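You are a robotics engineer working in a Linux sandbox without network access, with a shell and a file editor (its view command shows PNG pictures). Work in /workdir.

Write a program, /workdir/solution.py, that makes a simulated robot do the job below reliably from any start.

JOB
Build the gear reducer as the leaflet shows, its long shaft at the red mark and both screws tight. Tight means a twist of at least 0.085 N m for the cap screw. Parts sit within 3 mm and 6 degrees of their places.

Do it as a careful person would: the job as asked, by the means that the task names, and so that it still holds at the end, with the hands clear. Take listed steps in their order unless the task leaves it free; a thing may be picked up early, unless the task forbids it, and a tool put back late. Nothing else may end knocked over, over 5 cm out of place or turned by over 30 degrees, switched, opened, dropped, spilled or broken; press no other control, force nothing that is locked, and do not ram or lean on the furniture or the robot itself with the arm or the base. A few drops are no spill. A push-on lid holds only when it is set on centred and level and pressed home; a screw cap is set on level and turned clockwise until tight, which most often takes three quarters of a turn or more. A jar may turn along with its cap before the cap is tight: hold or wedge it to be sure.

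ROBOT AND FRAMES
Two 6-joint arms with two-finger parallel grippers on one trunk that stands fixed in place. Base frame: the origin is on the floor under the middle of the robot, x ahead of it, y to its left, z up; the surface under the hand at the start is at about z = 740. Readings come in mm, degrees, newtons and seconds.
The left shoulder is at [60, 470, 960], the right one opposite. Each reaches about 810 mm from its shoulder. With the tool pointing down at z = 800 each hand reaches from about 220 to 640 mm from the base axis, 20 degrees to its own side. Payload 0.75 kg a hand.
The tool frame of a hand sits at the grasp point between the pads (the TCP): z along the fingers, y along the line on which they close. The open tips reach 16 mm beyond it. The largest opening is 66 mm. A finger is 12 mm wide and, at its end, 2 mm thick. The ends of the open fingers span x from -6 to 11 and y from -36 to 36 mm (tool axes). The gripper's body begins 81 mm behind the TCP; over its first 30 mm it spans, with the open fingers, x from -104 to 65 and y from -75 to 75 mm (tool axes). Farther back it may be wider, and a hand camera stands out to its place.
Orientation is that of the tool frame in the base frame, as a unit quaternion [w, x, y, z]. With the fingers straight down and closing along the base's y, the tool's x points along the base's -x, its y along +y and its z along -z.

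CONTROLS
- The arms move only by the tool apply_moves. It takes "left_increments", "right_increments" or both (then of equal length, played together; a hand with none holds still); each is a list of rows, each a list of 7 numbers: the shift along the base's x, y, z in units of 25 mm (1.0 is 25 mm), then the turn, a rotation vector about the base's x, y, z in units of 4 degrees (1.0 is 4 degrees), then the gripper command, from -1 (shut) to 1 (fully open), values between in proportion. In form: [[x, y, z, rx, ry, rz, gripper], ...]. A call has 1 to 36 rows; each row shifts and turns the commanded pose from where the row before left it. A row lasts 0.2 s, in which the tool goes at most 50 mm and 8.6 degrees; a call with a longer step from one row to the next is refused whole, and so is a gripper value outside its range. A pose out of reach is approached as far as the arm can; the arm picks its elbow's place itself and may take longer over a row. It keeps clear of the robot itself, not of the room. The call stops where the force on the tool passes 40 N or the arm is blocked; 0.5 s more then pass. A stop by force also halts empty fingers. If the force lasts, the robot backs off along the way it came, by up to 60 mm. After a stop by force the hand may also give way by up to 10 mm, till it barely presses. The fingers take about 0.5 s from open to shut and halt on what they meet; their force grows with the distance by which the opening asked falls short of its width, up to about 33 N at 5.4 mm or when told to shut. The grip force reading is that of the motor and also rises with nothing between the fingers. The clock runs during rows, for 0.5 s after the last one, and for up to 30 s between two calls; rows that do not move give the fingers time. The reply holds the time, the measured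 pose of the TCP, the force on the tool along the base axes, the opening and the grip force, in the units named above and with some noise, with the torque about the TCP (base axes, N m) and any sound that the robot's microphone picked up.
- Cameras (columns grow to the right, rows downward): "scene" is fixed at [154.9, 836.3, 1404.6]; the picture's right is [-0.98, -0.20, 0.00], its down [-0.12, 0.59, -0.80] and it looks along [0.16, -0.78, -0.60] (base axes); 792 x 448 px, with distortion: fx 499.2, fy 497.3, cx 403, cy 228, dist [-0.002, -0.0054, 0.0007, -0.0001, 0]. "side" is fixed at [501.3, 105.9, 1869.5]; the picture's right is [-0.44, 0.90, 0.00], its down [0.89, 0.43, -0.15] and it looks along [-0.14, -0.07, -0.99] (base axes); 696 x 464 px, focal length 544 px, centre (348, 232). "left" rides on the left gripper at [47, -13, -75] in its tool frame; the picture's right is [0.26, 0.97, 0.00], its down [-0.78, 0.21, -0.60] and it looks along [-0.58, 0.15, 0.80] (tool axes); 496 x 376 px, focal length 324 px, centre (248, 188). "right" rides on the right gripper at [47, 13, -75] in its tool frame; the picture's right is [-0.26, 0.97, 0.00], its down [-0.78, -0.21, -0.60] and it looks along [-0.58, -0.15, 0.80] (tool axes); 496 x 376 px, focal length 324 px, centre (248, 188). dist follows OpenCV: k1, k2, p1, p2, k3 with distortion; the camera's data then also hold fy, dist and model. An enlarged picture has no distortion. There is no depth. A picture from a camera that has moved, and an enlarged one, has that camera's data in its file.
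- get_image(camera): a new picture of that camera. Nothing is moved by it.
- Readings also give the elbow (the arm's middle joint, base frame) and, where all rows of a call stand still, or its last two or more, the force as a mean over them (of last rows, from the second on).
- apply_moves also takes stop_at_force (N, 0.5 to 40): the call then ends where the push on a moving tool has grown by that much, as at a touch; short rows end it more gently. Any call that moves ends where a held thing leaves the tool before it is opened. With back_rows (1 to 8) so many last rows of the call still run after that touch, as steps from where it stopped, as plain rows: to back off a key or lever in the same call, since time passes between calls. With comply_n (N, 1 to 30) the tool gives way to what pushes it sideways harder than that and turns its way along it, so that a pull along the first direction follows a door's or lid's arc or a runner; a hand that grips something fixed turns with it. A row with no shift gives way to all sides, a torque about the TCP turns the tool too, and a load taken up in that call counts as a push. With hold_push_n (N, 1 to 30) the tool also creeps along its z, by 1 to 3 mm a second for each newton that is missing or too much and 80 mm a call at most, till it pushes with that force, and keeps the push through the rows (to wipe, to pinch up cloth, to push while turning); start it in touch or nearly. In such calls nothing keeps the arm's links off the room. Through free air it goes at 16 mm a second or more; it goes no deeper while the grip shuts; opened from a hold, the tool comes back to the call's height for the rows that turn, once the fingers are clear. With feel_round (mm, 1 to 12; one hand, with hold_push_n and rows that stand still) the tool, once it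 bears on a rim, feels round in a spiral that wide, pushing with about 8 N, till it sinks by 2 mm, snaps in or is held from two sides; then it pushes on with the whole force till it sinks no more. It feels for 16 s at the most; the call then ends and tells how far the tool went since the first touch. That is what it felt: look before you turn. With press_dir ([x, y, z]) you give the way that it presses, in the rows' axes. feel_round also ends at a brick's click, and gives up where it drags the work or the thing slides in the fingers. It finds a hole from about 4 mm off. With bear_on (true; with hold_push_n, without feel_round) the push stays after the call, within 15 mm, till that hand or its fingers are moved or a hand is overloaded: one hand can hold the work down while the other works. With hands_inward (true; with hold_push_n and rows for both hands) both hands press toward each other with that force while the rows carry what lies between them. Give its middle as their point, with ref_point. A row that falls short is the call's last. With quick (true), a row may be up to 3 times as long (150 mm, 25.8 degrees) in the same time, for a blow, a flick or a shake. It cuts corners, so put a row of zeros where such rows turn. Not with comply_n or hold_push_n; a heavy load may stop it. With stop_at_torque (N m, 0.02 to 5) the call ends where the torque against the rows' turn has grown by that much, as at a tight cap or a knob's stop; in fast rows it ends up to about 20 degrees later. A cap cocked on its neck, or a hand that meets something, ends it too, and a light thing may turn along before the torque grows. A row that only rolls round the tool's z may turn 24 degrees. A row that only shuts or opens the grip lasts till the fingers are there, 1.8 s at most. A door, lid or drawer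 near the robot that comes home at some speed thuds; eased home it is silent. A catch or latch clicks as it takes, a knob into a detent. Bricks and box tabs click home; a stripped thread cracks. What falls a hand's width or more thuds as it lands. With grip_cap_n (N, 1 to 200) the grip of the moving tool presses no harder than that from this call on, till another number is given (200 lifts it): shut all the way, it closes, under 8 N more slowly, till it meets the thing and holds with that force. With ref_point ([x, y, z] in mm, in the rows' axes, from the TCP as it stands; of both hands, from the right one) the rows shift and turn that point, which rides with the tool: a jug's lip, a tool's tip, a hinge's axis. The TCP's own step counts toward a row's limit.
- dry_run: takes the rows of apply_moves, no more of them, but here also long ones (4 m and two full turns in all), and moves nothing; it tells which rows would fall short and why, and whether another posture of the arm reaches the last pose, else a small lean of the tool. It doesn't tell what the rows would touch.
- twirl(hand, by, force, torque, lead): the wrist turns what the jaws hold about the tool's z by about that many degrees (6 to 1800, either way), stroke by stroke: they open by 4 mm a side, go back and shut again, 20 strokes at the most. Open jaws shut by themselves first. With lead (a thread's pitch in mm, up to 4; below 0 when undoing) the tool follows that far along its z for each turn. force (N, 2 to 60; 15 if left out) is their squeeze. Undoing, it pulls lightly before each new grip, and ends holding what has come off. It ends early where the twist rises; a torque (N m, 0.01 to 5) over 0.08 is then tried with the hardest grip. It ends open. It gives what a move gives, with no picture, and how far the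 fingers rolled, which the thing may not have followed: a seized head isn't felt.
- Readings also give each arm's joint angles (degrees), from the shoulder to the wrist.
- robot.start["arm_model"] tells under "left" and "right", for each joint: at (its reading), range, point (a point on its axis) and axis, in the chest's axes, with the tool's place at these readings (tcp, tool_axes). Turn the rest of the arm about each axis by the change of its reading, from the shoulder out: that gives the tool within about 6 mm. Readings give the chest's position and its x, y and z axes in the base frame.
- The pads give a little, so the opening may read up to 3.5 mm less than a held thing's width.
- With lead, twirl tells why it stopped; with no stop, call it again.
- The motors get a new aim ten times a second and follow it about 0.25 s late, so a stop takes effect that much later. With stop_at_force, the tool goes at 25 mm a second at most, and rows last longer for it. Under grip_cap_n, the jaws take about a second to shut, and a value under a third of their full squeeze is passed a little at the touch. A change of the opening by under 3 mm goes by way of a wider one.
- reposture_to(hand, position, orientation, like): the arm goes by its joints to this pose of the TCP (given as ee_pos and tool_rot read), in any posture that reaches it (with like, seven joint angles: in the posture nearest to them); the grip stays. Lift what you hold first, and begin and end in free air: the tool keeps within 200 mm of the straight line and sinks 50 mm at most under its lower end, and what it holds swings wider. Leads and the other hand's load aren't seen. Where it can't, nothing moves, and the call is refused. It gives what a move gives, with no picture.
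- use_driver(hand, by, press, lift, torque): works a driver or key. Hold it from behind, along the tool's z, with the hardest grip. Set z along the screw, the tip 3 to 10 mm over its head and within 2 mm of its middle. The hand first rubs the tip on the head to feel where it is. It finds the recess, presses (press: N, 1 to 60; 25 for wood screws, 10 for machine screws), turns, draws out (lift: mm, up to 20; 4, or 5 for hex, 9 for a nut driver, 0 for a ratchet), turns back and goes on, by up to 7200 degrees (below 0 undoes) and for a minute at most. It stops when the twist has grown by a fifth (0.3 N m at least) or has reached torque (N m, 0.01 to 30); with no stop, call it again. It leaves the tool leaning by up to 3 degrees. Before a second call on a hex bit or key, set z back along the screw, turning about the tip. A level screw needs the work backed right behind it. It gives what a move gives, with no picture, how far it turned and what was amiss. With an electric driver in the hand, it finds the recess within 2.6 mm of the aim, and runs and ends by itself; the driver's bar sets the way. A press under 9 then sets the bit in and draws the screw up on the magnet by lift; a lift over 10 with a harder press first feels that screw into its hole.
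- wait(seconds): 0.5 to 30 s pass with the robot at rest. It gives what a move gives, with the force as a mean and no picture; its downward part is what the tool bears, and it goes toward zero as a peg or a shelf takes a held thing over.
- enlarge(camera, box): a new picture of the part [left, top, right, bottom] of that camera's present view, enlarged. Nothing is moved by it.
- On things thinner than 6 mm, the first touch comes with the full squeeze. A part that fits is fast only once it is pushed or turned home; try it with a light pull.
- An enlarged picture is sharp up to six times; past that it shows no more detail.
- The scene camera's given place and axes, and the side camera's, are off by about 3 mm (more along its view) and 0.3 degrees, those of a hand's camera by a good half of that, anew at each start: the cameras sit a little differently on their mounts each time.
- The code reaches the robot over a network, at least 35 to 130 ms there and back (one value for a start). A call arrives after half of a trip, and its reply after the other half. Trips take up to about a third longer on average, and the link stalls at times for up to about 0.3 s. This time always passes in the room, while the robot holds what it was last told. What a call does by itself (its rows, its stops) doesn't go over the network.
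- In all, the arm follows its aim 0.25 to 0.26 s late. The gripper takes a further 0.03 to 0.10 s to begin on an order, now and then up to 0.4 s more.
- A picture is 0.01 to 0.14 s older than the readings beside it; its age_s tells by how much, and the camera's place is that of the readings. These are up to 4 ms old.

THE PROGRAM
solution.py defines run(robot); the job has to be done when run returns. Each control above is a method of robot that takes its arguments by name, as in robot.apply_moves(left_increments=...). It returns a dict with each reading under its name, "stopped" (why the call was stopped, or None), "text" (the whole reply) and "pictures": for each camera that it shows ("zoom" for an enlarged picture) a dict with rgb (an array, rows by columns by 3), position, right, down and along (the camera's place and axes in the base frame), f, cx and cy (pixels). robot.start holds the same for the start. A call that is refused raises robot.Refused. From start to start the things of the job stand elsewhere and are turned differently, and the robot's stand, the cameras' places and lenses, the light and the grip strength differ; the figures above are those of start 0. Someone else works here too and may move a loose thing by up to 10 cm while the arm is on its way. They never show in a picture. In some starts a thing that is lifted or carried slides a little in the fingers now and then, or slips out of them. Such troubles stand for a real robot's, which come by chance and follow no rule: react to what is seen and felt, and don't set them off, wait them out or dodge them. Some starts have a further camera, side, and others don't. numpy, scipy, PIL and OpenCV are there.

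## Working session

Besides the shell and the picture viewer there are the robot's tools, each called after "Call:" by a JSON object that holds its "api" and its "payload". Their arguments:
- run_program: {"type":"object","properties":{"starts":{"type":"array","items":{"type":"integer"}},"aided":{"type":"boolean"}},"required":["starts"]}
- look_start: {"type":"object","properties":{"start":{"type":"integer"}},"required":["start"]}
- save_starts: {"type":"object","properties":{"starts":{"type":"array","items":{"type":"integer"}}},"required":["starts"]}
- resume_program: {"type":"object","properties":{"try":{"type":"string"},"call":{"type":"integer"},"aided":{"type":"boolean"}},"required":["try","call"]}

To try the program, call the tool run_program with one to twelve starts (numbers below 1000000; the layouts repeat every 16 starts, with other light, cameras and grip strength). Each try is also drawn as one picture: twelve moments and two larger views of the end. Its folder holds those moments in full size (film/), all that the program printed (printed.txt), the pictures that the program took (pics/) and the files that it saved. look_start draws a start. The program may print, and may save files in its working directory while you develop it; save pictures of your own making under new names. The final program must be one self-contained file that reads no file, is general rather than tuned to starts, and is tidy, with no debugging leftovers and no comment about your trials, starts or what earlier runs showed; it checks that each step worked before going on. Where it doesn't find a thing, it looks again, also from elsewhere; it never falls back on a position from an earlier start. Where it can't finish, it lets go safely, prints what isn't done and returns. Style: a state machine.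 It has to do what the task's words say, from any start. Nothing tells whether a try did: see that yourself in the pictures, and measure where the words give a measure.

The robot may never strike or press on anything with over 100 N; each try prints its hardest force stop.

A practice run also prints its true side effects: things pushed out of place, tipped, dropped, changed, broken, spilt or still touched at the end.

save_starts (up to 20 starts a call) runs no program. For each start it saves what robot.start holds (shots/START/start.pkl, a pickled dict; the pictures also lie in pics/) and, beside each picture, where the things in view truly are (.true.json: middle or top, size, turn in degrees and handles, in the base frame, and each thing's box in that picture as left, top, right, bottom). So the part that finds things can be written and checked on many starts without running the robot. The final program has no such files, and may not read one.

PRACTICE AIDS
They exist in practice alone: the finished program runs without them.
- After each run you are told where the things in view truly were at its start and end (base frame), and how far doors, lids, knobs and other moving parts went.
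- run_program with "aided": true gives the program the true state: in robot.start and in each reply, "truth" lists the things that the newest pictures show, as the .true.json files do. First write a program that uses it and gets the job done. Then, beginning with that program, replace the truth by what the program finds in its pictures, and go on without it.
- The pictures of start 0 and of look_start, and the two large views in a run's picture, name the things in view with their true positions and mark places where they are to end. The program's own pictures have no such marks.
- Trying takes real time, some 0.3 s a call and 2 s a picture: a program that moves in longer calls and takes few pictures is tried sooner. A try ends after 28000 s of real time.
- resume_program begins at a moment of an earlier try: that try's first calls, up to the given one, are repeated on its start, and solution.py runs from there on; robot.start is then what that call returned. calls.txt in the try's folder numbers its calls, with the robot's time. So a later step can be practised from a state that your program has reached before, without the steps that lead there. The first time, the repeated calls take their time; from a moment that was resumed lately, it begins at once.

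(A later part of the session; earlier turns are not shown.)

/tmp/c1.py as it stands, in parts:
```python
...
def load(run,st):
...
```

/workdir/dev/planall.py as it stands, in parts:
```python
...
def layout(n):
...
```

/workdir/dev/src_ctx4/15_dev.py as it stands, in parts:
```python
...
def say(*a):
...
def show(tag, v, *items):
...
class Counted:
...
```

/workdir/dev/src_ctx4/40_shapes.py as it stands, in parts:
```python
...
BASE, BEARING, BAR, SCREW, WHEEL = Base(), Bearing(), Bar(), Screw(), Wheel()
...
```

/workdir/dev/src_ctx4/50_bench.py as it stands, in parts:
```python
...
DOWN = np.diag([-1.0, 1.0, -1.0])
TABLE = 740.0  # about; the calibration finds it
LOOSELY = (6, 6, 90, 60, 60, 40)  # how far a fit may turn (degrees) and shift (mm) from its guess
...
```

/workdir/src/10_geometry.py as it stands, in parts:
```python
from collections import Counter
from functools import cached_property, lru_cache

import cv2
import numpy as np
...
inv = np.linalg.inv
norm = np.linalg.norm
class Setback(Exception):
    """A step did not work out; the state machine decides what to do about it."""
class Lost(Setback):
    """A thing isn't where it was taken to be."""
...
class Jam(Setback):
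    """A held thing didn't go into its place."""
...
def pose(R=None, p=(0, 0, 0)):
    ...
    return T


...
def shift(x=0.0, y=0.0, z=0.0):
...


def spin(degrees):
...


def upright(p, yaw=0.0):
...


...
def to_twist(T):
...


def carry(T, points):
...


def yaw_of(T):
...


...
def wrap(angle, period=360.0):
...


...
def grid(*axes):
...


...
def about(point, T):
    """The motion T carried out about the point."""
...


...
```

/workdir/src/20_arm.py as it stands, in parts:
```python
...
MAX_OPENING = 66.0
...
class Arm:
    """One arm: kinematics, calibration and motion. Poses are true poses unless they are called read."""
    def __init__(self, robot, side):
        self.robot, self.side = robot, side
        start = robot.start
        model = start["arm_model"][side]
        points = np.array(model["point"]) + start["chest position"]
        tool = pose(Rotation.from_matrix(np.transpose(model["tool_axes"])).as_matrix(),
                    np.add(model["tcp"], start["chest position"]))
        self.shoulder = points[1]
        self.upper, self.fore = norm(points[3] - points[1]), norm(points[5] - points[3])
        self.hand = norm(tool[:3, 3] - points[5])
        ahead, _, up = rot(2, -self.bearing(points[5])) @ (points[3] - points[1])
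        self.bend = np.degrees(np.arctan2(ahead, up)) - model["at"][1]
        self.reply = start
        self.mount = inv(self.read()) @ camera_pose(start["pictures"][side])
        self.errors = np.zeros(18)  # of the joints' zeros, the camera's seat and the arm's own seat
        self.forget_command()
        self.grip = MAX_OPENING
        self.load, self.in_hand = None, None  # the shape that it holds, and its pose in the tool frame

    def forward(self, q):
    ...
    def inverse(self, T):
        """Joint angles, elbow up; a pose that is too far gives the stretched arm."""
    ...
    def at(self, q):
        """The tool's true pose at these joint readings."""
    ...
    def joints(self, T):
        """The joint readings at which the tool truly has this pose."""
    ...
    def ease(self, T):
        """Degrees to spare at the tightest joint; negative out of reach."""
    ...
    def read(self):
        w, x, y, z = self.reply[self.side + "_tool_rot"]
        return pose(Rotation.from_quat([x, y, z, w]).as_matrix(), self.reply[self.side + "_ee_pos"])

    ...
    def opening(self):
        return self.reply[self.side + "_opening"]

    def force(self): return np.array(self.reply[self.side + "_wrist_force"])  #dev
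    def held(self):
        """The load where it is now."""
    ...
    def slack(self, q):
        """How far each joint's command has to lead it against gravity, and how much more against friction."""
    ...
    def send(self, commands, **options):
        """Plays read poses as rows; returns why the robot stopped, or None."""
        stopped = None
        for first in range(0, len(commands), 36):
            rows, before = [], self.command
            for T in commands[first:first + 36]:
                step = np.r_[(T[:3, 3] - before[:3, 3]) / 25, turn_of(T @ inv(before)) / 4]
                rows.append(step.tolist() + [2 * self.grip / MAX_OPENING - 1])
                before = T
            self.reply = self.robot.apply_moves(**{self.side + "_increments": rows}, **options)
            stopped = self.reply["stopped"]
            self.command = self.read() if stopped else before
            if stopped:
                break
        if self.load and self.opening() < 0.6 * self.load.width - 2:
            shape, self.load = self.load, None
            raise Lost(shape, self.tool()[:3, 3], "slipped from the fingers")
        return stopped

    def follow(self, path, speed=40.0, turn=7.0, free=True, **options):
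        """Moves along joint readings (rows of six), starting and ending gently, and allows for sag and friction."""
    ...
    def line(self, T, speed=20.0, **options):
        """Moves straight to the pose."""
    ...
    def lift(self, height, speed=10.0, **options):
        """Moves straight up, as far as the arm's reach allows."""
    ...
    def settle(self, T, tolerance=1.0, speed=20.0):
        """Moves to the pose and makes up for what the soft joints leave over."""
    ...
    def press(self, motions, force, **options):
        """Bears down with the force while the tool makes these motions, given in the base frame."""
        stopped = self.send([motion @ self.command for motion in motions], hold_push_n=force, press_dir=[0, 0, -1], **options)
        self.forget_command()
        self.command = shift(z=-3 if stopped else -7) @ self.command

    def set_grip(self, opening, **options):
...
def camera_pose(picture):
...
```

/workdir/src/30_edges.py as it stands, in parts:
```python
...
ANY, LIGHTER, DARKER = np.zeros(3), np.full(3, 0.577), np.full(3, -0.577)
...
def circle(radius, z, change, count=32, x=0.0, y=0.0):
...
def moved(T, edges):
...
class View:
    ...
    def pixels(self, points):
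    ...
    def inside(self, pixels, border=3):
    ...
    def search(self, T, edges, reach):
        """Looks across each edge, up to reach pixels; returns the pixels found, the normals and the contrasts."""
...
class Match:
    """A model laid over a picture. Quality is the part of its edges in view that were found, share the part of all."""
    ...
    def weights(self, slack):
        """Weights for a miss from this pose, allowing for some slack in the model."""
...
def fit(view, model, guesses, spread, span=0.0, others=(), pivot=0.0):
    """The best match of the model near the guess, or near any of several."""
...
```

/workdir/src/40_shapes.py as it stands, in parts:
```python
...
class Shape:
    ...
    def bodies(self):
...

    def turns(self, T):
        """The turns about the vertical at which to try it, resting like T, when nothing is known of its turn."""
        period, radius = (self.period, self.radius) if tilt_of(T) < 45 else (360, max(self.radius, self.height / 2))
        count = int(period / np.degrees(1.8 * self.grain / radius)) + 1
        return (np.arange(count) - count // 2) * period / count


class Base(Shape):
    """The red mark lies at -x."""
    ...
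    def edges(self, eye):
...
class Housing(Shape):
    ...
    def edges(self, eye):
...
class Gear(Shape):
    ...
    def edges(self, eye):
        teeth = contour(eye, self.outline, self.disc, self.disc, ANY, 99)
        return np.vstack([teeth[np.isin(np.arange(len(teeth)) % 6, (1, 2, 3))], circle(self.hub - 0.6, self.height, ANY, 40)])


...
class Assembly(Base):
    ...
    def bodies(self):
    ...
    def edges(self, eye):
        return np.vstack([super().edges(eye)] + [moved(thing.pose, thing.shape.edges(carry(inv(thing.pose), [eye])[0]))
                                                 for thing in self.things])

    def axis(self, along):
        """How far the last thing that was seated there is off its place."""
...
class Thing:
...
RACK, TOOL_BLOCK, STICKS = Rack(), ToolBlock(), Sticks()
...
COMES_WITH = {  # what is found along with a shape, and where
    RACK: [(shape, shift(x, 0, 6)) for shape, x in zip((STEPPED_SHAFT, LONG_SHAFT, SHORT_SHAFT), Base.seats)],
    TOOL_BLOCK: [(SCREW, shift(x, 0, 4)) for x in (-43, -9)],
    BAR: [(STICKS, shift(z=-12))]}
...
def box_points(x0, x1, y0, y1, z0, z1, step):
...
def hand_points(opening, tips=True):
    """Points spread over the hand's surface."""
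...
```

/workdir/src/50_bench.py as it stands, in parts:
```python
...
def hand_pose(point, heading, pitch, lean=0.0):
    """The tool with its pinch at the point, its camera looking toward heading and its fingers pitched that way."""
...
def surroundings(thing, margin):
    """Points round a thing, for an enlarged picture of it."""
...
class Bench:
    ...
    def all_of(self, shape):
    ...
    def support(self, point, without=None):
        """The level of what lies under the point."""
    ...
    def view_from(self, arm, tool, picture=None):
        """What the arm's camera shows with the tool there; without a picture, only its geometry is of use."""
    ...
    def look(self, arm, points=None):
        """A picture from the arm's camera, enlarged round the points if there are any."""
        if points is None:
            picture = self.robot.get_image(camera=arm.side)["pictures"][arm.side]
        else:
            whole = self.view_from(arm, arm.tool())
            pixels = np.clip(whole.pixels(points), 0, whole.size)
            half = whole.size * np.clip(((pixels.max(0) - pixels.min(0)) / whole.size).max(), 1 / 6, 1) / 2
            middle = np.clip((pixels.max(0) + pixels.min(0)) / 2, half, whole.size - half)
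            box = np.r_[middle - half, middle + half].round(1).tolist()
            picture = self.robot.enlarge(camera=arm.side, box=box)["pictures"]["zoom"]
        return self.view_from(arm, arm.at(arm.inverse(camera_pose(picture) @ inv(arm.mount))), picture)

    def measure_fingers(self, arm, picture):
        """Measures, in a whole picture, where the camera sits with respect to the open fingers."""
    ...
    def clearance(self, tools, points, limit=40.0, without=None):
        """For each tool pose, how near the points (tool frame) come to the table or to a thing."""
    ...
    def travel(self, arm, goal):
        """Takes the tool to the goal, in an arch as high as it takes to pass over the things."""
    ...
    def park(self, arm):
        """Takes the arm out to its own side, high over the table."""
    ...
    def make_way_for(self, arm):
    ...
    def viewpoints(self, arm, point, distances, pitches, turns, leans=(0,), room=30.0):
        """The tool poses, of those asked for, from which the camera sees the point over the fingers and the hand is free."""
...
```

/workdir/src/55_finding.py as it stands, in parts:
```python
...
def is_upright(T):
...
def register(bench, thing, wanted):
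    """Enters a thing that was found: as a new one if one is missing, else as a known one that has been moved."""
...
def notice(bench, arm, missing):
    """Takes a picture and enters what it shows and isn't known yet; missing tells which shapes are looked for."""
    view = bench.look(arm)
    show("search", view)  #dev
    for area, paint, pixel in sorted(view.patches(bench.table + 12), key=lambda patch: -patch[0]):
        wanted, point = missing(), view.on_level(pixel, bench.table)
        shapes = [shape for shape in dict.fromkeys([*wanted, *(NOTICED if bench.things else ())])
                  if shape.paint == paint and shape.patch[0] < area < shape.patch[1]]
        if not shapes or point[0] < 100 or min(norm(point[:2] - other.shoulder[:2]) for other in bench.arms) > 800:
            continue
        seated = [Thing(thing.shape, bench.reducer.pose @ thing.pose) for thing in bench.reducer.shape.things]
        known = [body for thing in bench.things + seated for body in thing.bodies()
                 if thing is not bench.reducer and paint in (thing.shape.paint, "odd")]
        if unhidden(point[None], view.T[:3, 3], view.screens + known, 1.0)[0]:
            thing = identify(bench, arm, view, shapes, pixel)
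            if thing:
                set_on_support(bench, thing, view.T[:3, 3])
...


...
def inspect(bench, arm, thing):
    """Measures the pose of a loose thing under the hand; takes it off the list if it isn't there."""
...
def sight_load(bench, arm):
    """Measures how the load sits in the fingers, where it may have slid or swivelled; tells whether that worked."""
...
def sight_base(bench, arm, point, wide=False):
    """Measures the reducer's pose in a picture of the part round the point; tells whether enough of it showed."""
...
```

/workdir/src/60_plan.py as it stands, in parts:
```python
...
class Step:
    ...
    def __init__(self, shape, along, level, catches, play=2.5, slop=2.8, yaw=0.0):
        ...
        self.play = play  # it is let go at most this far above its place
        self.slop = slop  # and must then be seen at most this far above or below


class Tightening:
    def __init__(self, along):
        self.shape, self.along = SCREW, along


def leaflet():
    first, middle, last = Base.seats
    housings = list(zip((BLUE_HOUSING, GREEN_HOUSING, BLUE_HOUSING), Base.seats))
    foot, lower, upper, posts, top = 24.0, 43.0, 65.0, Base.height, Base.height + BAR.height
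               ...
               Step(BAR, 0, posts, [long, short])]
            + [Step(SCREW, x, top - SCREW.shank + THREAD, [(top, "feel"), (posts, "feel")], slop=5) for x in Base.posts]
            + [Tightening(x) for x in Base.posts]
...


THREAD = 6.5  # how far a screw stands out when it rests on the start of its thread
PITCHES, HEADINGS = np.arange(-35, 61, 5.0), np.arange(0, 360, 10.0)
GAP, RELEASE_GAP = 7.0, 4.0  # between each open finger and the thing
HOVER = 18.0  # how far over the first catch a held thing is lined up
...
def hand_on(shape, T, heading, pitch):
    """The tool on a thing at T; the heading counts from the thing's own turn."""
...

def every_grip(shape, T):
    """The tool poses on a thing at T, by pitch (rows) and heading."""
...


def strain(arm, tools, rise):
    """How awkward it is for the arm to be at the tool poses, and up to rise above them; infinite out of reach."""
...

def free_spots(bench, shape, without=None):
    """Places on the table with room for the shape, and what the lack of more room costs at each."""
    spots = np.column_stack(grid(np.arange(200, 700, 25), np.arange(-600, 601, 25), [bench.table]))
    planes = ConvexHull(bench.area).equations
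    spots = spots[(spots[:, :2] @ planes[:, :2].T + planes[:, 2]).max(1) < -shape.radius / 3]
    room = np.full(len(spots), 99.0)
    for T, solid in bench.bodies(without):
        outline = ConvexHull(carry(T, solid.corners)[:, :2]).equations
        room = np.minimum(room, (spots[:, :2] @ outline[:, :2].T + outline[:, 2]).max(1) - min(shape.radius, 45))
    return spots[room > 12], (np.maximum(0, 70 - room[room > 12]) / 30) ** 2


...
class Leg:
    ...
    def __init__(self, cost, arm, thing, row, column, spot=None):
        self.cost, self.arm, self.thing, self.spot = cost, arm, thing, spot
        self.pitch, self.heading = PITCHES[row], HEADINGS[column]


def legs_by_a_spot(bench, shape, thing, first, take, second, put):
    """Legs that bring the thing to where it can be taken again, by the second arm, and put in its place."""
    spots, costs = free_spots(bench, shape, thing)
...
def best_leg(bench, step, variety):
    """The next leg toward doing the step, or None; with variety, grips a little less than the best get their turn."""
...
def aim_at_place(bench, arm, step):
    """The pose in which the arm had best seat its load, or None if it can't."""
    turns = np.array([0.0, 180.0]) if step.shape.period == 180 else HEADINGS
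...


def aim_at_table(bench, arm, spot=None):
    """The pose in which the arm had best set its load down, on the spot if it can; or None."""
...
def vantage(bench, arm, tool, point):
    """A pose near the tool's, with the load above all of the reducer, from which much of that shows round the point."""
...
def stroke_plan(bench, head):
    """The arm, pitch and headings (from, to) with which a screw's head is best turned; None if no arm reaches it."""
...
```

```bash
cd /workdir; cat > src/70_fitting.py <<'E'


# ---------------------------------------------------------------- fitting a held thing into its place

class Fitting:
    """Takes what the arm holds down to its place, the pose P, past the catches of the step."""

    def __init__(self, bench, arm, step, P):
        self.bench, self.arm, self.step, self.P = bench, arm, step, P

    def where(self):
        """Turn and shift of the held thing from its place."""
        return to_twist(inv(self.P) @ self.arm.held().pose)

    def height(self):
        return self.where()[5]

    def is_past(self, level):
        return self.height() < level - 2.2

    def tool_at(self, height):
        return self.P @ shift(z=height) @ inv(self.arm.in_hand)

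    def move(self, height, speed):
        if self.arm.line(self.tool_at(height), speed, free=False):
            raise Jam("the %s was stopped on its way in" % self.step.shape.name)

    def try_straight(self, level):
        if self.height() > level + 6:
            self.move(level + 4, 6)
        before = self.where()  #dev
        self.move(level - 4, 2)
        say("   straight", level, before, self.where(), self.arm.force())  #dev

    def room_to_turn(self, level):
        """How far the hand can swing round the thing, clockwise (negative) and the other way."""
        ends = []
        for turns in np.outer([-1, 1], np.arange(0, 51, 5.0)):
            tools = about(self.P[:3, 3], spin(turns)) @ self.tool_at(level)
            room = self.bench.clearance(tools, hand_points(self.step.shape.width, False), 10)
            fine = (self.arm.ease(tools) > 0) & (room > min(3, room[0] - 0.5))
            ends.append(turns[max(np.argmin(np.r_[fine, False]) - 1, 0)])
        return ends

    def feel(self, level):
        """Feels round for the hole."""
        self.arm.press([np.eye(4)] * 3, 6, feel_round=4)
        say("   felt", self.where(), self.arm.reply["stopped"])  #dev

    def swing(self, level):
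        """Turns the thing under a light push."""
        turn = max(self.room_to_turn(level), key=abs)
        self.arm.press(about(self.P[:3, 3], spin(np.linspace(0, turn, 11)[1:])), 3)
        say("   swung", turn, self.where(), self.arm.reply["stopped"])  #dev
        self.P = self.P @ spin(self.where()[2])

    def hop(self, level):
        """Turns the thing while it is lifted off, so that what lies under it can't turn along."""
        self.move(level + 4, 4)
        self.P = self.P @ spin(min(self.room_to_turn(level)[1], 16))
        self.move(level + 4, 5)
        self.try_straight(level)

    def run(self):
        cures = {"feel": [self.feel], "roll": [self.swing, self.hop, self.feel] + [self.swing, self.hop] * 3}
        self.arm.line(self.tool_at(self.step.entry + 5), 7)
        self.arm.settle(self.tool_at(self.step.entry + 2.5), 0.8)
        for level, kind in self.step.catches:
            for cure in [self.try_straight] + cures[kind]:
                if not self.is_past(level):
                    cure(level)
            if not self.is_past(level):
                raise Jam("the %s hangs %.0f mm above its place" % (self.step.shape.name, self.height()))
        stalls = 0
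        while self.height() > self.step.play and stalls < 2:
            before = self.height()
            self.move(max(before - 9, -2.5), 4)
            say("   down", self.where(), self.arm.force())  #dev
            if self.height() > max(before - 1.5, self.step.play):
                stalls += 1
                self.arm.press([np.eye(4)] * 4, 5)
                say("   pushed", self.where(), self.arm.force())  #dev
E
cat > src/80_job.py <<'E'


# ---------------------------------------------------------------- the job, as a state machine

SETBACKS_PER_STEP = 14
JAMS_PER_GRIP = 4
TIGHT = 0.1  # N m; a little more than the job asks
STROKE_OPENING = 19.0


def spread_out(arm, tools, count):
    """Some of the tool poses that differ much in the arm's posture, in the order of a short tour."""
    postures = arm.joints(tools) * [2, 2, 2, 1, 1, 0.6]
    apart = norm(postures[:, None] - postures, axis=2)
    chosen = [tools[:, 2, 3].argmax()]
    while len(chosen) < min(count, len(tools)):
        chosen.append(apart[:, chosen].min(1).argmax())
    tour = [chosen.pop(0)]
    while chosen:
        tour.append(chosen.pop(apart[tour[-1], chosen].argmin()))
    return tools[tour]


class Job:
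    """Each state is a method that does one thing, checks it and returns the next state. A setback leads to recover."""

    def __init__(self, robot):
        self.robot, self.bench = robot, Bench(robot)
        self.reducer = self.bench.reducer
        self.steps = leaflet()  # those that are still to be done
        self.arm = self.bench.arms[0]
        self.leg = self.turn = self.placed = None
        self.trouble = self.lost_at = None
        self.calibrated = False
        self.setbacks = self.jams = self.variety = 0

    def run(self):
        state = self.find_base
        while state:
            say("--", state.__name__, self.arm.side[0], self.steps and self.step.shape.name, "t", self.robot.t, "call", self.robot.calls)  #dev
            try:
                state = state()
            except (Setback, self.robot.Refused) as trouble:
                self.trouble = trouble
                self.setbacks += 1
                say("!!!!", repr(trouble))  #dev
                state = self.recover if self.setbacks <= SETBACKS_PER_STEP else self.give_up

    @property
    def step(self):
        return self.steps[0]

    def missing(self):
        """The shapes that are still needed and whose place isn't known."""
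        needed = Counter(step.shape for step in self.steps if isinstance(step, Step))
        needed.subtract([thing.shape for thing in self.bench.things] + [self.arm.load])
        if not len(self.bench.area):
            stands = [shape for shape in (RACK, TOOL_BLOCK) if not self.bench.all_of(shape)]
            return [shape for shape in +needed if shape.paint != "odd"] + stands
        return list(+needed)

    def goal(self):
        """The pose in which the load is to be seated."""
        return self.reducer.pose @ shift(*self.reducer.shape.axis(self.step.along)) @ self.step.place @ spin(self.turn)

    def step_done(self):
        self.steps.pop(0)
        self.setbacks = self.jams = self.variety = 0
        return self.plan

    # ---- getting to know the bench

    def find_base(self):
        bench = self.bench

        def missing():
            return [] if self.reducer in bench.things else [BASE]

        for arm in bench.arms:
            if arm not in bench.fingers:
                bench.measure_fingers(arm, self.robot.start["pictures"][arm.side])
            if missing():
                notice(bench, arm, missing)
        search(bench, missing, np.array([450.0, 0.0]))
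        if missing():
            raise Setback("the base is nowhere to be seen")
        return self.calibrate

    def calibrate(self):
        """Looks at the base from several sides with each arm, to learn where the hands truly are."""
        bench, sightings, left_over = self.bench, [], np.inf
        for number, arm in enumerate(bench.arms):
            bench.make_way_for(arm)
            tools = bench.viewpoints(arm, self.reducer.pose[:3, 3] + [0, 0, 30], (250, 320, 400), (-10, 5, 20, 35),
                                     (-40, -20, 0, 20, 40), (-15, 0, 15), 40)
            seen = 0
            for tool in spread_out(arm, tools[tools[:, 2, 3] > bench.table + 170], 6):
                bench.travel(arm, tool)
                view = bench.look(arm, surroundings(self.reducer, 10 if seen > 1 else 45))
                match = fit(view, BASE, self.reducer.pose @ spin(np.arange(-6, 7, 3)), LOOSELY, 20 if seen > 1 else 60)
                for _ in range(2):
                    match = fit(view, BASE, match.pose, LOOSELY)
                if match.quality > 0.55:
                    sightings.append((number, arm.joints(view.tool), inv(view.T) @ match.pose, match.weights([0.12] * 3 + [0.6] * 3)))
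                    left_over, seen = bench.calibrate(sightings), seen + 1
                say("  calib", match.quality, match.count, left_over, show("calib", view, (BASE, match.pose, ())))  #dev
            if seen < 4 or left_over > 1.2:
                for other in bench.arms:
                    other.errors[:6] = other.errors[12:] = 0
                bench.things, bench.table = [], TABLE
                raise Setback("the pictures of the base don't agree")
        say("  errors", *[arm.errors for arm in bench.arms], bench.table, self.reducer.pose[:3, 3], yaw_of(self.reducer.pose))  #dev
        self.calibrated = True
        return self.take_stock

    def take_stock(self):
        bench = self.bench
        search(bench, self.missing, self.lost_at)
        self.lost_at = None
        if not len(bench.area) and (not self.missing() or self.setbacks):
            bench.area = np.vstack([thing.pose[:2, 3] for thing in bench.things] + [surroundings(self.reducer, 0)[:, :2]])
        say("  stock", [shape.name for shape in self.missing()])  #dev
        if not len(bench.area) or self.step.shape in self.missing() and not bench.all_of(self.step.shape):
            raise Setback("not found: " + ", ".join(shape.name for shape in self.missing()))
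        return self.plan

    # ---- fetching a part

    def plan(self):
        if not self.steps:
            return self.finish
        if isinstance(self.step, Tightening):
            return self.tighten
        if self.lost_at is not None or not len(self.bench.area) or not self.bench.all_of(self.step.shape):
            return self.take_stock
        self.leg = best_leg(self.bench, self.step, self.variety)
        if not self.leg:
            raise Lost(self.step.shape, self.bench.all_of(self.step.shape)[0].pose[:3, 3], "can't be reached")
        say("===== leg", self.step.shape.name, self.leg.arm.side, self.leg.cost, "pitch", self.leg.pitch, self.leg.heading, self.leg.thing.pose[:3, 3], self.leg.spot is not None and self.leg.spot[:2, 3])  #dev
        self.arm, self.jams = self.leg.arm, 0
        return self.approach

    def approach(self):
        """Goes over the thing and looks whether it is still there."""
        bench, arm, leg, thing = self.bench, self.arm, self.leg, self.leg.thing
        shape, before = thing.shape, thing.pose
        bench.make_way_for(arm)
        arm.grip = min(shape.width + 2 * GAP, MAX_OPENING)
        bench.travel(arm, shift(z=overhang(thing) + 25) @ leg.tool())
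        inspect(bench, arm, thing)
        change = to_twist(inv(before) @ thing.pose)
        if shape.period < 180 and is_upright(before):
            leg.heading -= change[2]
            change[2] = 0
        if norm(change) > 8:
            self.setbacks += 1
            return self.plan
        return self.grasp

    def grasp(self):
        bench, arm, thing, tool = self.bench, self.arm, self.leg.thing, self.leg.tool()
        shape = thing.shape
        arm.settle(shift(z=overhang(thing) + 8) @ tool, 2.5)
        arm.line(tool, 10)
        arm.settle(tool, 1.2)
        miss = to_twist(inv(tool) @ arm.tool())  #dev
        arm.set_grip(0)
        say("  grasp", miss, arm.opening())  #dev
        bench.things.remove(thing)
        if not shape.width - 4.5 < arm.opening() < shape.width + 2:
            arm.set_grip(shape.width + 2 * GAP)
            arm.lift(overhang(thing) + 10, 6)
            raise Lost(shape, thing.pose[:3, 3], "wasn't caught")
        arm.load, arm.in_hand = shape, inv(arm.tool()) @ thing.pose
        arm.in_hand[1, 3] -= carry(arm.in_hand, [[0, 0, shape.pinch]])[0, 1]
        foot = thing.pose[:3, 3]
        clear = bench.support(foot + [0, 0, 200])
        if norm(carry(inv(self.reducer.pose @ self.step.place), [foot])[0, :2]) < 15:
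            clear = max(clear, (self.reducer.pose @ self.step.place)[2, 3] + self.step.entry)
        if arm.lift(12, 4) or arm.lift(max(clear - foot[2], 18), 10):
            raise Setback("the %s doesn't come up" % shape.name)
        return self.present if self.leg.spot is None else self.set_down

    def set_down(self):
        """Stands the load on a free part of the table, to take it again with another grip or hand."""
        bench, arm, shape = self.bench, self.arm, self.arm.load
        for _ in range(4):
            P = aim_at_table(bench, arm, self.leg.spot)
            if P is None:
                raise Setback("there is no room for the " + shape.name)
            bench.travel(arm, shift(z=60) @ P @ inv(arm.in_hand))
            sight_load(bench, arm)
            notice(bench, arm, self.missing)
            if is_free(bench, shape, P) and np.isfinite(strain(arm, P @ inv(arm.in_hand), 0)):
                break
            self.leg.spot = None
        arm.line(shift(z=7) @ P @ inv(arm.in_hand), 10)
        sight_load(bench, arm)
        tool = P @ inv(arm.in_hand)
        arm.settle(shift(z=3) @ tool, 0.8)
        arm.line(shift(z=0.3) @ tool, 1.5)
        thing = self.let_go()
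        say("  stood", to_twist(inv(P) @ thing.pose))  #dev
        thing.pose = upright([*thing.pose[:2, 3], bench.table], yaw_of(thing.pose))
        bench.things.append(thing)
        inspect(bench, arm, thing)
        return self.plan

    def let_go(self):
        """Opens the fingers and draws them off upward; gives the thing as it was held last."""
        arm, thing = self.arm, self.arm.held()
        arm.load = None
        arm.set_grip(thing.shape.width + 2 * RELEASE_GAP)
        arm.lift(8, 4)
        arm.grip = min(thing.shape.width + 2 * GAP, MAX_OPENING)
        arm.lift(overhang(thing) + 17, 10)
        return thing

    # ---- seating it

    def hover(self):
        return shift(z=self.step.entry + HOVER) @ self.goal() @ inv(self.arm.in_hand)

    def entrance(self):
        return self.goal()[:3, 3] + [0, 0, self.step.entry]

    def present(self):
        """Brings the load high over the reducer, and looks whether that still stands where it did."""
        bench, arm = self.bench, self.arm
        self.turn = aim_at_place(bench, arm, self.step)
        if self.turn is None:
            return self.set_aside
        bench.travel(arm, vantage(bench, arm, self.hover(), self.entrance()))
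        sight_load(bench, arm)
        if not sight_base(bench, arm, self.entrance(), wide=True):
            find_reducer(bench, arm)
        return self.line_up

    def line_up(self):
        bench, arm = self.bench, self.arm
        self.turn = aim_at_place(bench, arm, self.step)
        if self.turn is None:
            return self.set_aside
        bench.travel(arm, self.hover())
        sight_load(bench, arm)
        sight_base(bench, arm, self.entrance())
        return self.insert

    def insert(self):
        bench, arm = self.bench, self.arm
        fitting = Fitting(bench, arm, self.step, self.goal())
        fitting.run()
        sight_load(bench, arm)
        say("  inserted", fitting.where())  #dev
        if not fitting.is_past(self.step.catches[-1][0] + 1):
            raise Jam("the %s has slid in the fingers" % arm.load.name)
        return self.release

    def release(self):
        self.placed = self.let_go()
        return self.check

    def check(self):
        """Looks whether the thing sits in its place; if it doesn't, it counts as a loose thing again."""
        bench, thing = self.bench, self.placed
        if check_seated(bench, self.arm, self.step, thing):
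            self.reducer.shape.things.append(Thing(thing.shape, inv(self.reducer.pose) @ thing.pose))
            return self.step_done()
        bench.things.append(thing)
        raise Setback("the %s doesn't sit in its place" % thing.shape.name)

    def set_aside(self):
        """Gives up the present grip."""
        self.variety += 1
        self.setbacks += 1
        self.leg.spot = None
        return self.set_down

    # ---- the screws

    def tighten(self):
        """Turns a screw by its head, stroke by stroke, till it stays put against the torque that is asked for."""
        bench = self.bench
        screw = next(thing for thing in self.reducer.shape.things
                     if thing.shape is SCREW and abs(thing.pose[0, 3] - self.step.along) < 9)

        def head():
            return carry(self.reducer.pose @ screw.pose, [[0, 0, SCREW.pinch]])[0]

        strokes = stroke_plan(bench, head())
        if not strokes:
            raise Setback("no hand reaches the screw")
        self.arm, pitch, first, last = strokes
        arm, headings = self.arm, np.linspace(first, last, 14)
        say("===== strokes", arm.side, pitch, first, last)  #dev
        bench.make_way_for(arm)
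        arm.grip = STROKE_OPENING
        bench.travel(arm, vantage(bench, arm, hand_pose(head(), first, pitch), head()))
        if not sight_base(bench, arm, head(), wide=True):
            find_reducer(bench, arm)
        bench.travel(arm, hand_pose(head() + [0, 0, 15], first, pitch))
        sight_screw(bench, arm, screw)
        arm.line(hand_pose(head() + [0, 0, 3], first, pitch), 7)
        turned = stops = 0
        while turned < 360 * (THREAD + 2.5) and stops < 3:
            sight_screw(bench, arm, screw)
            arm.settle(hand_pose(head() + [0, 0, 0.7], first, pitch), 1.2)
            arm.set_grip(0)
            if arm.opening() < SCREW.width - 3:
                raise Setback("the screw's head wasn't caught")
            sinking = np.outer(np.minimum((first - headings) / 360, max(screw.pose[2, 3] - SCREW_SEAT, 0)), [0, 0, 1])
            stopped = arm.follow(arm.joints(hand_pose(head() + [0, 0, 0.3] - sinking, headings, pitch))[1:], 45, 15,
                                 free=False, quick=True, stop_at_torque=TIGHT + 0.06 * stops)
            reached = last + wrap(yaw_of(arm.tool() @ pose(DOWN)) - last - (first - last) / 2) + (first - last) / 2
            turned, stops = turned + first - reached, stops + bool(stopped)
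            say("  stroke", turned, first - reached, arm.opening(), arm.force(), arm.reply[arm.side + "_moment"], stopped)  #dev
            arm.set_grip(STROKE_OPENING)
            arm.follow(arm.joints(hand_pose(head() + [0, 0, 1.5], np.linspace(reached, first, 14), pitch))[1:], 45, 15, quick=True)
        arm.lift(25, 8)
        return self.step_done()

    # ---- trouble, and the end

    def recover(self):
        """Gets the hand clear, and goes on with the load if there is one."""
        arm, trouble = self.arm, self.trouble
        if isinstance(trouble, Lost):
            self.lost_at = trouble.point
        if not self.calibrated:
            return self.find_base
        if not arm.load:
            if arm.grip < 1:
                arm.set_grip(arm.opening() + 2 * GAP)
            arm.lift(40, 6)
            self.variety += not isinstance(trouble, Lost)
            return self.plan
        if not isinstance(trouble, Jam):
            arm.lift(30, 6)
            return self.present if self.leg.spot is None and self.setbacks % 3 else self.set_aside
        arm.lift(6, 3, free=False)
        arm.lift(max(self.hover()[2, 3] - arm.tool()[2, 3], 10), 7)
        self.jams += 1
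        return self.present if self.jams < JAMS_PER_GRIP else self.set_aside

    def give_up(self):
        print("Giving up:", self.trouble)
        try:
            if self.arm.load:
                self.leg.spot = None
                self.arm.lift(100, 7)
                self.set_down()
        except (Setback, self.robot.Refused) as trouble:
            print("While letting go:", trouble)
        return self.finish

    def finish(self):
        for arm in self.bench.arms:
            try:
                if not arm.load:
                    arm.set_grip(max(arm.grip, arm.opening() + 2 * GAP))
                self.bench.park(arm)
            except (Setback, self.robot.Refused) as trouble:
                print("While drawing back:", trouble)
        for step in self.steps:
            print("Not done:", step)
        if not self.steps:
            print("The reducer is built and both screws are tight.")


def run(robot):
    robot = Counted(robot)  #dev
    return dev_run(Job(robot))  #dev
    Job(robot).run()
E
python3 - <<'P'
import re
p='/workdir/src/60_plan.py';s=open(p).read()
s=s.replace('''        self.slop = slop  # and must then be seen at most this far above or below

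''','''        self.slop = slop  # and must then be seen at most this far above or below

    def __str__(self):
        return "seating a %s, %+.0f mm along the base" % (self.shape.name, self.along)

''',1)
s=s.replace('''        self.shape, self.along = SCREW, along

''','''        self.shape, self.along = SCREW, along

    def __str__(self):
        return "tightening the screw %+.0f mm along the base" % self.along

''',1)
s=s.replace("top - SCREW.shank + THREAD","SCREW_SEAT + THREAD")
s=s.replace('''THREAD = 6.5  #''','''SCREW_SEAT = Base.height + BAR.height - SCREW.shank  # the level of a tight screw's tip
THREAD = 6.5  #''')
s=s.replace('''        self.pitch, self.heading = PITCHES[row], HEADINGS[column]
''','''        self.pitch, self.heading = PITCHES[row], HEADINGS[column]

    def tool(self):
        return hand_on(self.thing.shape, self.thing.pose, self.heading, self.pitch)
''')
s=s.replace('''def every_grip(''','''def overhang(thing):
    """How far a thing rises above the point at which it is gripped."""
    return surroundings(thing, 0)[:, 2].max() - carry(thing.pose, [[0, 0, thing.shape.pinch]])[0, 2]


def every_grip(''',1)
s=s.replace('''def free_spots(bench, shape, without=None):
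    """Places on the table with room for the shape, and what the lack of more room costs at each."""
    spots = np.column_stack(grid(np.arange(200, 700, 25), np.arange(-600, 601, 25), [bench.table]))
    planes = ConvexHull(bench.area).equations
    spots = spots[(spots[:, :2] @ planes[:, :2].T + planes[:, 2]).max(1) < -shape.radius / 3]
    room = np.full(len(spots), 99.0)
    for T, solid in bench.bodies(without):
        outline = ConvexHull(carry(T, solid.corners)[:, :2]).equations
        room = np.minimum(room, (spots[:, :2] @ outline[:, :2].T + outline[:, 2]).max(1) - min(shape.radius, 45))
    return''','''def outside(spots, points):
    """How far, seen from above, the spots lie outside the hull of the points."""
    outline = ConvexHull(points[:, :2]).equations
    return (spots[..., :2] @ outline[:, :2].T + outline[:, 2]).max(-1)


def room_at(bench, shape, spots, without=None):
    return np.min([outside(spots, carry(T, solid.corners)) for T, solid in bench.bodies(without)], 0) - min(shape.radius, 45)


def free_spots(bench, shape, without=None):
    """Places on the table with room for the shape, and what the lack of more room costs at each."""
    spots = np.column_stack(grid(np.arange(200, 700, 25), np.arange(-600, 601, 25), [bench.table]))
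    spots = spots[outside(spots, bench.area) < -min(shape.radius, 45) / 3]
    room = room_at(bench, shape, spots, without)
    return''')
s=s.replace('''    """The pose in which the arm had best seat its load, or None if it can't."""''','''    """The turn about the vertical with which the arm had best seat its load, or None if it can't."""''')
open(p,'w').write(s)
p='/workdir/src/80_job.py';s=open(p).read()
s=s.replace("is_free(bench, shape, P) and","room_at(bench, shape, P[:3, 3]) > 10 and")
open(p,'w').write(s)
P
```

```text
(no output)
```

```bash
cd /workdir; python3 - <<'P'
p='/workdir/src/55_finding.py';s=open(p).read()
s=s.replace('''    view = bench.look(arm)
    show("search", view)  #dev
''','''    view = bench.look(arm)
    view.screens += arm.held().bodies() if arm.load else []
    show("search", view)  #dev
''')
s+='''

def other_views(bench, arm, point, count):
    """Takes the arm to one place after another from which its camera sees the point."""
    for distance, turn in ((260, -35), (260, 35), (340, 0), (220, 0))[:count]:
        tools = bench.viewpoints(arm, point, (distance, distance + 40), (0, 15, 30), turn + np.array([-15, 0, 15]))
        if len(tools):
            bench.travel(arm, tools[arm.ease(tools).argmax()])
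            yield


def find_reducer(bench, arm):
    middle = bench.reducer.pose[:3, 3] + [0, 0, 40]
    if not any(sight_base(bench, arm, middle, wide=True) for _ in other_views(bench, arm, middle, 4)):
        raise Setback("the base isn't where it was")


def sight_seated(bench, arm, step, thing):
    """Measures the pose of a thing that was let go in its place; gives its turn and shift from there, or None."""
    reducer, shape = bench.reducer, thing.shape
    place = step.place @ spin(yaw_of(inv(reducer.pose @ step.place) @ thing.pose))
    expected = Thing(shape, reducer.pose @ place)
    view, others = bench.look(arm, surroundings(expected, 40)), bench.bodies()
    frame = fit(view, reducer.shape, reducer.pose, (0.3, 0.3, 1, 3, 3, 1), 3, expected.bodies() + bench.bodies(reducer))
    P = (frame.pose if frame.quality > 0.5 and frame.count > 30 else reducer.pose) @ place
    turned = P @ spin(shape.turns(P) if shape.period < 180 else np.zeros(1))

    def best(heights, spread):
        rough = fit(view, shape, turned[:, None] @ shift(z=heights), spread, 2, others, shape.pinch)
        return fit(view, shape, rough.pose, spread, 0, others, shape.pinch)

    match = seated = best([0.0], (1, 1, 5, 1.5, 1.5, 1))
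    free = best(np.arange(0, step.entry + 3, 4.0), (4, 4, 5, 2, 2, 4))
    if free.quality > seated.quality + 0.1 and free.count > seated.count:
        match = free
    miss = to_twist(inv(P) @ match.pose)
    say("  seated", frame.quality, frame.count, "|", seated.quality, seated.count, to_twist(inv(P) @ seated.pose), "|", free.quality, free.count, to_twist(inv(P) @ free.pose), show("check", view, (shape, match.pose, others), (reducer.shape, frame.pose, expected.bodies())), truth_near(bench, thing))  #dev
    if match.quality < 0.5 or match.count < 14:
        return None
    thing.pose = expected.pose @ inv(P) @ match.pose
    return miss


def check_seated(bench, arm, step, thing):
    """Whether a thing that was let go sits in its place; where the first picture leaves a doubt, more are taken."""
    place = bench.reducer.pose @ step.place
    views, doubts = other_views(bench, arm, place[:3, 3] + [0, 0, thing.shape.height], 3), 0
    for _ in chain([None], views):
        miss = sight_seated(bench, arm, step, thing)
        if miss is None:
            continue
        if abs(miss[5]) < step.slop and norm(miss[3:5]) < 3.5 and norm(miss[:2]) < 3.5:
            top = carry(thing.pose, [[0, 0, thing.shape.pinch]])[0]
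            thing.pose = upright([*top[:2], place[2, 3]], yaw_of(thing.pose))
            return True
        doubts += 1
        if doubts > 1:
            break
    return False


def sight_screw(bench, arm, screw):
    """Measures where the head of a screw in the reducer is."""
    reducer = bench.reducer
    guess = reducer.pose @ screw.pose
    view = bench.look(arm, carry(guess, [[0, 0, SCREW.pinch]]) + box_points(-14, 14, -14, 14, -14, 14, 28))
    others = [(reducer.pose @ T, solid) for thing in reducer.shape.things if thing is not screw for T, solid in thing.bodies()]
    match = fit(view, SCREW, guess @ shift(z=[-2, 0, 2]), (0.3, 0.3, 1, 1.5, 1.5, 3), 2, others, SCREW.shank)
    say("   head", match.quality, match.count, (inv(reducer.pose) @ match.pose)[:3, 3], show("head", view, (SCREW, match.pose, others)))  #dev
    if match.quality > 0.55:
        x, y, z = carry(inv(reducer.pose) @ match.pose, [[0, 0, SCREW.pinch]])[0]
        screw.pose = shift(x, y, max(z - SCREW.pinch, SCREW_SEAT - 1))
'''
open(p,'w').write(s)
p='/workdir/src/10_geometry.py';s=open(p).read()
s=s.replace("from functools import cached_property, lru_cache\n","from functools import cached_property, lru_cache\nfrom itertools import chain\n")
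open(p,'w').write(s)
p='/workdir/src/40_shapes.py';s=open(p).read()
s=s.replace('''    def turns(self, T):''','''    def lasting_edges(self, eye):
        """The edges that stay where they are when it turns on its shaft."""
        return self.edges(eye)

    def turns(self, T):''',1)
s=s.replace('''        return np.vstack([teeth[np.isin(np.arange(len(teeth)) % 6, (1, 2, 3))], circle(self.hub - 0.6, self.height, ANY, 40)])
''','''        return np.vstack([teeth[np.isin(np.arange(len(teeth)) % 6, (1, 2, 3))], self.lasting_edges(eye)])

    def lasting_edges(self, eye):
        return circle(self.hub - 0.6, self.height, ANY, 40)
''')
s=s.replace('''        return np.vstack([super().edges(eye)] + [moved(thing.pose, thing.shape.edges(carry(inv(thing.pose), [eye])[0]))
                                                 for thing in self.things])''','''        return np.vstack([super().edges(eye)] + [moved(thing.pose, thing.shape.lasting_edges(carry(inv(thing.pose), [eye])[0]))
                                                 for thing in self.things])''')
open(p,'w').write(s)
p='/workdir/src/50_bench.py';s=open(p).read()
s=s.replace('''        return self.view_from(arm, arm.at(arm.inverse(camera_pose(picture) @ inv(arm.mount))), picture)''','''        snapshot(self, arm)  #dev
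        return self.view_from(arm, arm.at(arm.inverse(camera_pose(picture) @ inv(arm.mount))), picture)''')
open(p,'w').write(s)
P
cat > src/15_dev.py <<'E'
#devblock
import pickle, time, os, traceback, re
np.set_printoptions(suppress=True, precision=1, linewidth=250)
MOVES = []; SNAPS = {}; LOG = []; ROBOT = []
def say(*a):
    if not LOG: LOG.append(open("log.txt", "w"))
    text = " ".join(str(round(float(x), 2) if isinstance(x, (float, np.floating)) else x) for x in a)
    LOG[0].write(re.sub(r"\[ +", "[", re.sub(r"(?<=\S)  +", " ", text)) + "\n"); LOG[0].flush()
def show(tag, v, *items):
    n = ROBOT[0].calls + 1
    SNAPS[n].setdefault("shown", []).append((tag, [(getattr(m, "name", ""), isinstance(m, Assembly), T) for m, T, _ in items]))
    return "[p%d]" % n
def snapshot(bench, arm):
    r = ROBOT[0]
    SNAPS[r.calls + 1] = dict(side=arm.side, errors=arm.errors.copy(), mount=arm.mount, opening=arm.opening(), load=arm.load and arm.load.name, in_hand=None if arm.in_hand is None else arm.in_hand.copy(), table=bench.table,
        base=bench.reducer.pose.copy(), things=[(t.shape.name, t.pose.copy()) for t in bench.things], seated=[(t.shape.name, t.pose.copy()) for t in bench.reducer.shape.things], truth=r.last.get("truth"))
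def truth_near(bench, thing):
    T = ROBOT[0].last.get("truth") or []; T = T["things"] if isinstance(T, dict) else T
    return [(t["centre"], t["yaw"], t["tilt"]) for t in T if t["name"].split()[-1] == thing.shape.name.split()[-1] and norm(np.array(t["centre"][:2]) - thing.pose[:2, 3]) < 35]
class Counted:
    def __init__(self, robot):
        self._robot, self.start, self.Refused, self.calls, self.last, self.t, self.stops = robot, robot.start, robot.Refused, 0, robot.start, 0, ""
        ROBOT[:] = [self]
    def __getattr__(self, name):
        def call(**k):
            self.calls += 1
            self.last = r = getattr(self._robot, name)(**k)
            self.t = r.get("t", self.t)
            if name == "apply_moves":
                extra = [l for l in r["text"].split("\n") if not re.match(r"(t|left_.*|right_.*|chest .*|truth):", l) and l != self.stops]
                for l in extra:
                    if l.startswith("stops so far"): self.stops = l
                if extra: say("      TEXT", self.calls, " | ".join(extra)[:260])
            return r
        return call
def dev_run(job):
    n = int(os.getcwd().split("start")[-1])
    if "dev_setup" in globals(): dev_setup(job, n)
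    try: job.run()
    except Exception: say(traceback.format_exc()); print(traceback.format_exc()[-400:])
    finally: pickle.dump(dict(moves=MOVES, snaps=SNAPS), open("log.pkl", "wb"))
#enddev
E
cat > dev/stub.py <<'E'
"""kinematic stub with an oracle for sight: catches crashes only"""
import sys,pickle,os,json,numpy as np,time
n=int(sys.argv[1]);ARGV=sys.argv;sys.argv=sys.argv[:1];__name__='stub'
exec(open('/workdir/dev/planall.py').read());world=layout(n%16)
for f in ['/workdir/src/15_dev.py']+ARGV[2:]: exec(open(f).read())
os.makedirs(f'/tmp/x_start{n}',exist_ok=True);os.chdir(f'/tmp/x_start{n}')
if not world.all_of(TOOL_BLOCK):
    P=upright([300,-500,740]);world.things+=[Thing(TOOL_BLOCK,P)]+[Thing(s,P@T) for s,T in COMES_WITH[TOOL_BLOCK]]
s0=pickle.load(open(f'/workdir/shots/{n%32}/start.pkl','rb'));rng=np.random.default_rng(n);P_FAIL=float(os.environ.get('FAIL',0))
class R:
    start=s0;Refused=EOFError
    def __init__(s): s.A={k:Arm(s,k) for k in('left','right')};s.T={k:a.read() for k,a in s.A.items()};s.o=dict(left=66,right=66);s.t=0;s.floor=None
    def rep(s,**k):
        r=dict(s0);r['t']=s.t;r['text']='t: 0'
        for a,T in s.T.items():
            x,y,z,w=Rotation.from_matrix(T[:3,:3]).as_quat();r[a+'_tool_rot']=[w,x,y,z];r[a+'_ee_pos']=T[:3,3].tolist();r[a+'_opening']=s.o[a]
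        r.update(k);return r
    def apply_moves(s,**k):
        for a,arm in s.A.items():
            for row in k.get(a+'_increments',[]):
                row=np.array(row);assert np.linalg.norm(row[:3])<=2 and np.linalg.norm(row[3:6])<=2.15*(3 if k.get('quick') else 1) and abs(row[6])<=1,row
                C=arm.command;arm.command=pose(Rotation.from_rotvec(row[3:6]*4,degrees=True).as_matrix()@C[:3,:3],C[:3,3]+25*row[:3]);s.o[a]=33*(row[6]+1) or JOB.step.shape.width-1;s.t+=.2
                q=arm.inverse(arm.command);q0=arm.inverse(s.T[a]);sag,f=arm.slack(q0);sag,f=arm.slack(q-sag);s.T[a]=arm.forward(np.clip(q0,q-sag-f,q-sag+f))
        s.t+=.6
        stopped='stub' if rng.random()<P_FAIL/5 or 'hold_push_n' in k else None
        if stopped:
            for a,arm in s.A.items():
                if a+'_increments' in k: arm.command=s.T[a]
        if rng.random()<P_FAIL/10 and JOB.arm.load:
            s.o[JOB.arm.side]=0;s.drop(JOB.arm.load)
        return s.rep(stopped=stopped)
    def drop(s,shape):
        spots,c=free_spots(JOB.bench,shape);world.things.append(Thing(shape,pose(p=spots[rng.integers(len(spots))])@shape.rests[-1]))
    def get_image(s,camera):
        r=s.enlarge(camera,0);r['pictures'][camera]=r['pictures']['zoom'];return r
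    def enlarge(s,camera,box):
        C=s.T[camera]@s.A[camera].mount;p=dict(s0['pictures'][camera]);p.update(position=C[:3,3],right=C[:3,0],down=C[:3,1],along=C[:3,2]);return s.rep(pictures={'zoom':p})
def fit(v,m,g,*a,**k):
    g=np.reshape(g,(-1,4,4))
    if m is BASE: return Match(world.reducer.pose,.9,99,.9,np.eye(6))
    if rng.random()<P_FAIL:
        if JOB.leg and m is JOB.leg.thing.shape and JOB.leg.thing in JOB.bench.things and len(world.all_of(m))<2: world.things.append(Thing(m,JOB.leg.thing.pose))
        return Match(g[0],.1,3,.1,np.eye(6))
    return Match(g[len(g)//2],.9,99,.9,np.eye(6))
def notice(bench,arm,missing):
    v=bench.look(arm)
    for t in list(world.things):
        s=BASE if t is world.reducer else t.shape
        if s in missing() and v.inside(v.pixels([t.pose[:3,3]]),20)[0]:
            register(bench,Thing(s,t.pose),missing())
            for o in list(world.things):
                if o is not world.reducer and (o is t or o.shape in [x for x,_ in COMES_WITH.get(s,[])]): world.things.remove(o)
if P_FAIL:
    real=Fitting.is_past;Fitting.is_past=lambda s,l:real(s,l) and rng.random()>.3
robot=Counted(R());JOB=Job(robot);t0=time.time();dev_run(JOB);print('sim',robot.t,'calls',robot.calls,'cpu',time.time()-t0)
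E
export OMP_NUM_THREADS=1; (python3 dev/stub.py 0 2>&1 | tail -20) & (python3 dev/stub.py 1 2>&1 | tail -20); wait; grep -c . /tmp/x_start0/log.txt; grep '!!!!\|tight t' /tmp/x_start[01]/log.txt | head -20
```

```text
The reducer is built and both screws are tight.
sim 1009.6000000000795 calls 617 cpu 30.559450387954712
The reducer is built and both screws are tight.
sim 1188.0000000000962 calls 780 cpu 36.47385334968567
454
```

```bash
cd /workdir; export OMP_NUM_THREADS=1; (for n in 2 3 4; do FAIL=0.03 python3 dev/stub.py $n 2>&1 | tail -8; done) > /tmp/o1 & (for n in 5 6 7; do FAIL=0.08 python3 dev/stub.py $n 2>&1 | tail -8; done) > /tmp/o2; wait; cat /tmp/o1 /tmp/o2 | cut -c1-200; grep -h '!!!!\|tight t' /tmp/x_start[2-7]/log.txt | sed 's/the [a-z]* \(housing\|gear\|shaft\|bar\|wheel\)/the X/; s/[0-9]//g' | sort | uniq -c | sort -rn | head -30
```

```text
Not done: seating a large gear, +60 mm along the base
Not done: seating a bridge bar, +0 mm along the base
Not done: seating a screw, -118 mm along the base
Not done: seating a screw, +118 mm along the base
Not done: tightening the screw -118 mm along the base
Not done: tightening the screw +118 mm along the base
Not done: seating a hand wheel, -60 mm along the base
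sim 2523.39999999987 calls 1636 cpu 114.11056685447693
Not done: seating a large gear, +60 mm along the base
Not done: seating a bridge bar, +0 mm along the base
Not done: seating a screw, -118 mm along the base
Not done: seating a screw, +118 mm along the base
Not done: tightening the screw -118 mm along the base
Not done: tightening the screw +118 mm along the base
Not done: seating a hand wheel, -60 mm along the base
sim 1603.6000000001666 calls 1034 cpu 84.15124750137329
Not done: seating a large gear, +60 mm along the base
Not done: seating a bridge bar, +0 mm along the base
Not done: seating a screw, -118 mm along the base
Not done: seating a screw, +118 mm along the base
Not done: tightening the screw -118 mm along the base
Not done: tightening the screw +118 mm along the base
Not done: seating a hand wheel, -60 mm along the base
sim 2187.000000000127 calls 1416 cpu 90.11081600189209
Not done: seating a large gear, +60 mm along the base
Not done: seating a bridge bar, +0 mm along the base
Not done: seating a screw, -118 mm along the base
Not done: seating a screw, +118 mm along the base
Not done: tightening the screw -118 mm along the base
Not done: tightening the screw +118 mm along the base
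Not done: seating a hand wheel, -60 mm along the base
sim 1488.000000000134 calls 973 cpu 60.49486780166626
Not done: seating a large gear, +60 mm along the base
Not done: seating a bridge bar, +0 mm along the base
Not done: seating a screw, -118 mm along the base
Not done: seating a screw, +118 mm along the base
Not done: tightening the screw -118 mm along the base
Not done: tightening the screw +118 mm along the base
Not done: seating a hand wheel, -60 mm along the base
sim 1360.4000000001286 calls 869 cpu 65.17262506484985
Not done: seating a large gear, +60 mm along the base
Not done: seating a bridge bar, +0 mm along the base
Not done: seating a screw, -118 mm along the base
Not done: seating a screw, +118 mm along the base
Not done: tightening the screw -118 mm along the base
Not done: tightening the screw +118 mm along the base
Not done: seating a hand wheel, -60 mm along the base
sim 1306.6000000001204 calls 836 cpu 67.86173152923584
     29 !!!! Setback('not found: small gear')
     29 !!!! Jam('the X hangs  mm above its place')
     15 !!!! Lost("the X isn't where it was")
     14 !!!! Setback('the right hand was stopped on its way')
     11 !!!! Setback('the left hand was stopped on its way')
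     10 !!!! Setback('not found: bearing')
     10 !!!! Jam('the X has slid in the fingers')
      9 !!!! Setback('not found: green housing')
      9 !!!! Setback('not found: blue housing')
      7 !!!! Jam('the X hangs - mm above its place')
      6 !!!! Lost('the X slipped from the fingers')
      5 !!!! Jam('the bearing hangs  mm above its place')
      5 !!!! Jam('the X was stopped on its way in')
      4 !!!! Setback('the left hand met something on its way')
      4 !!!! Lost("the bearing isn't where it was")
      1 !!!! Setback("the X doesn't come up")
      1 !!!! Jam('the bearing has slid in the fingers')
```

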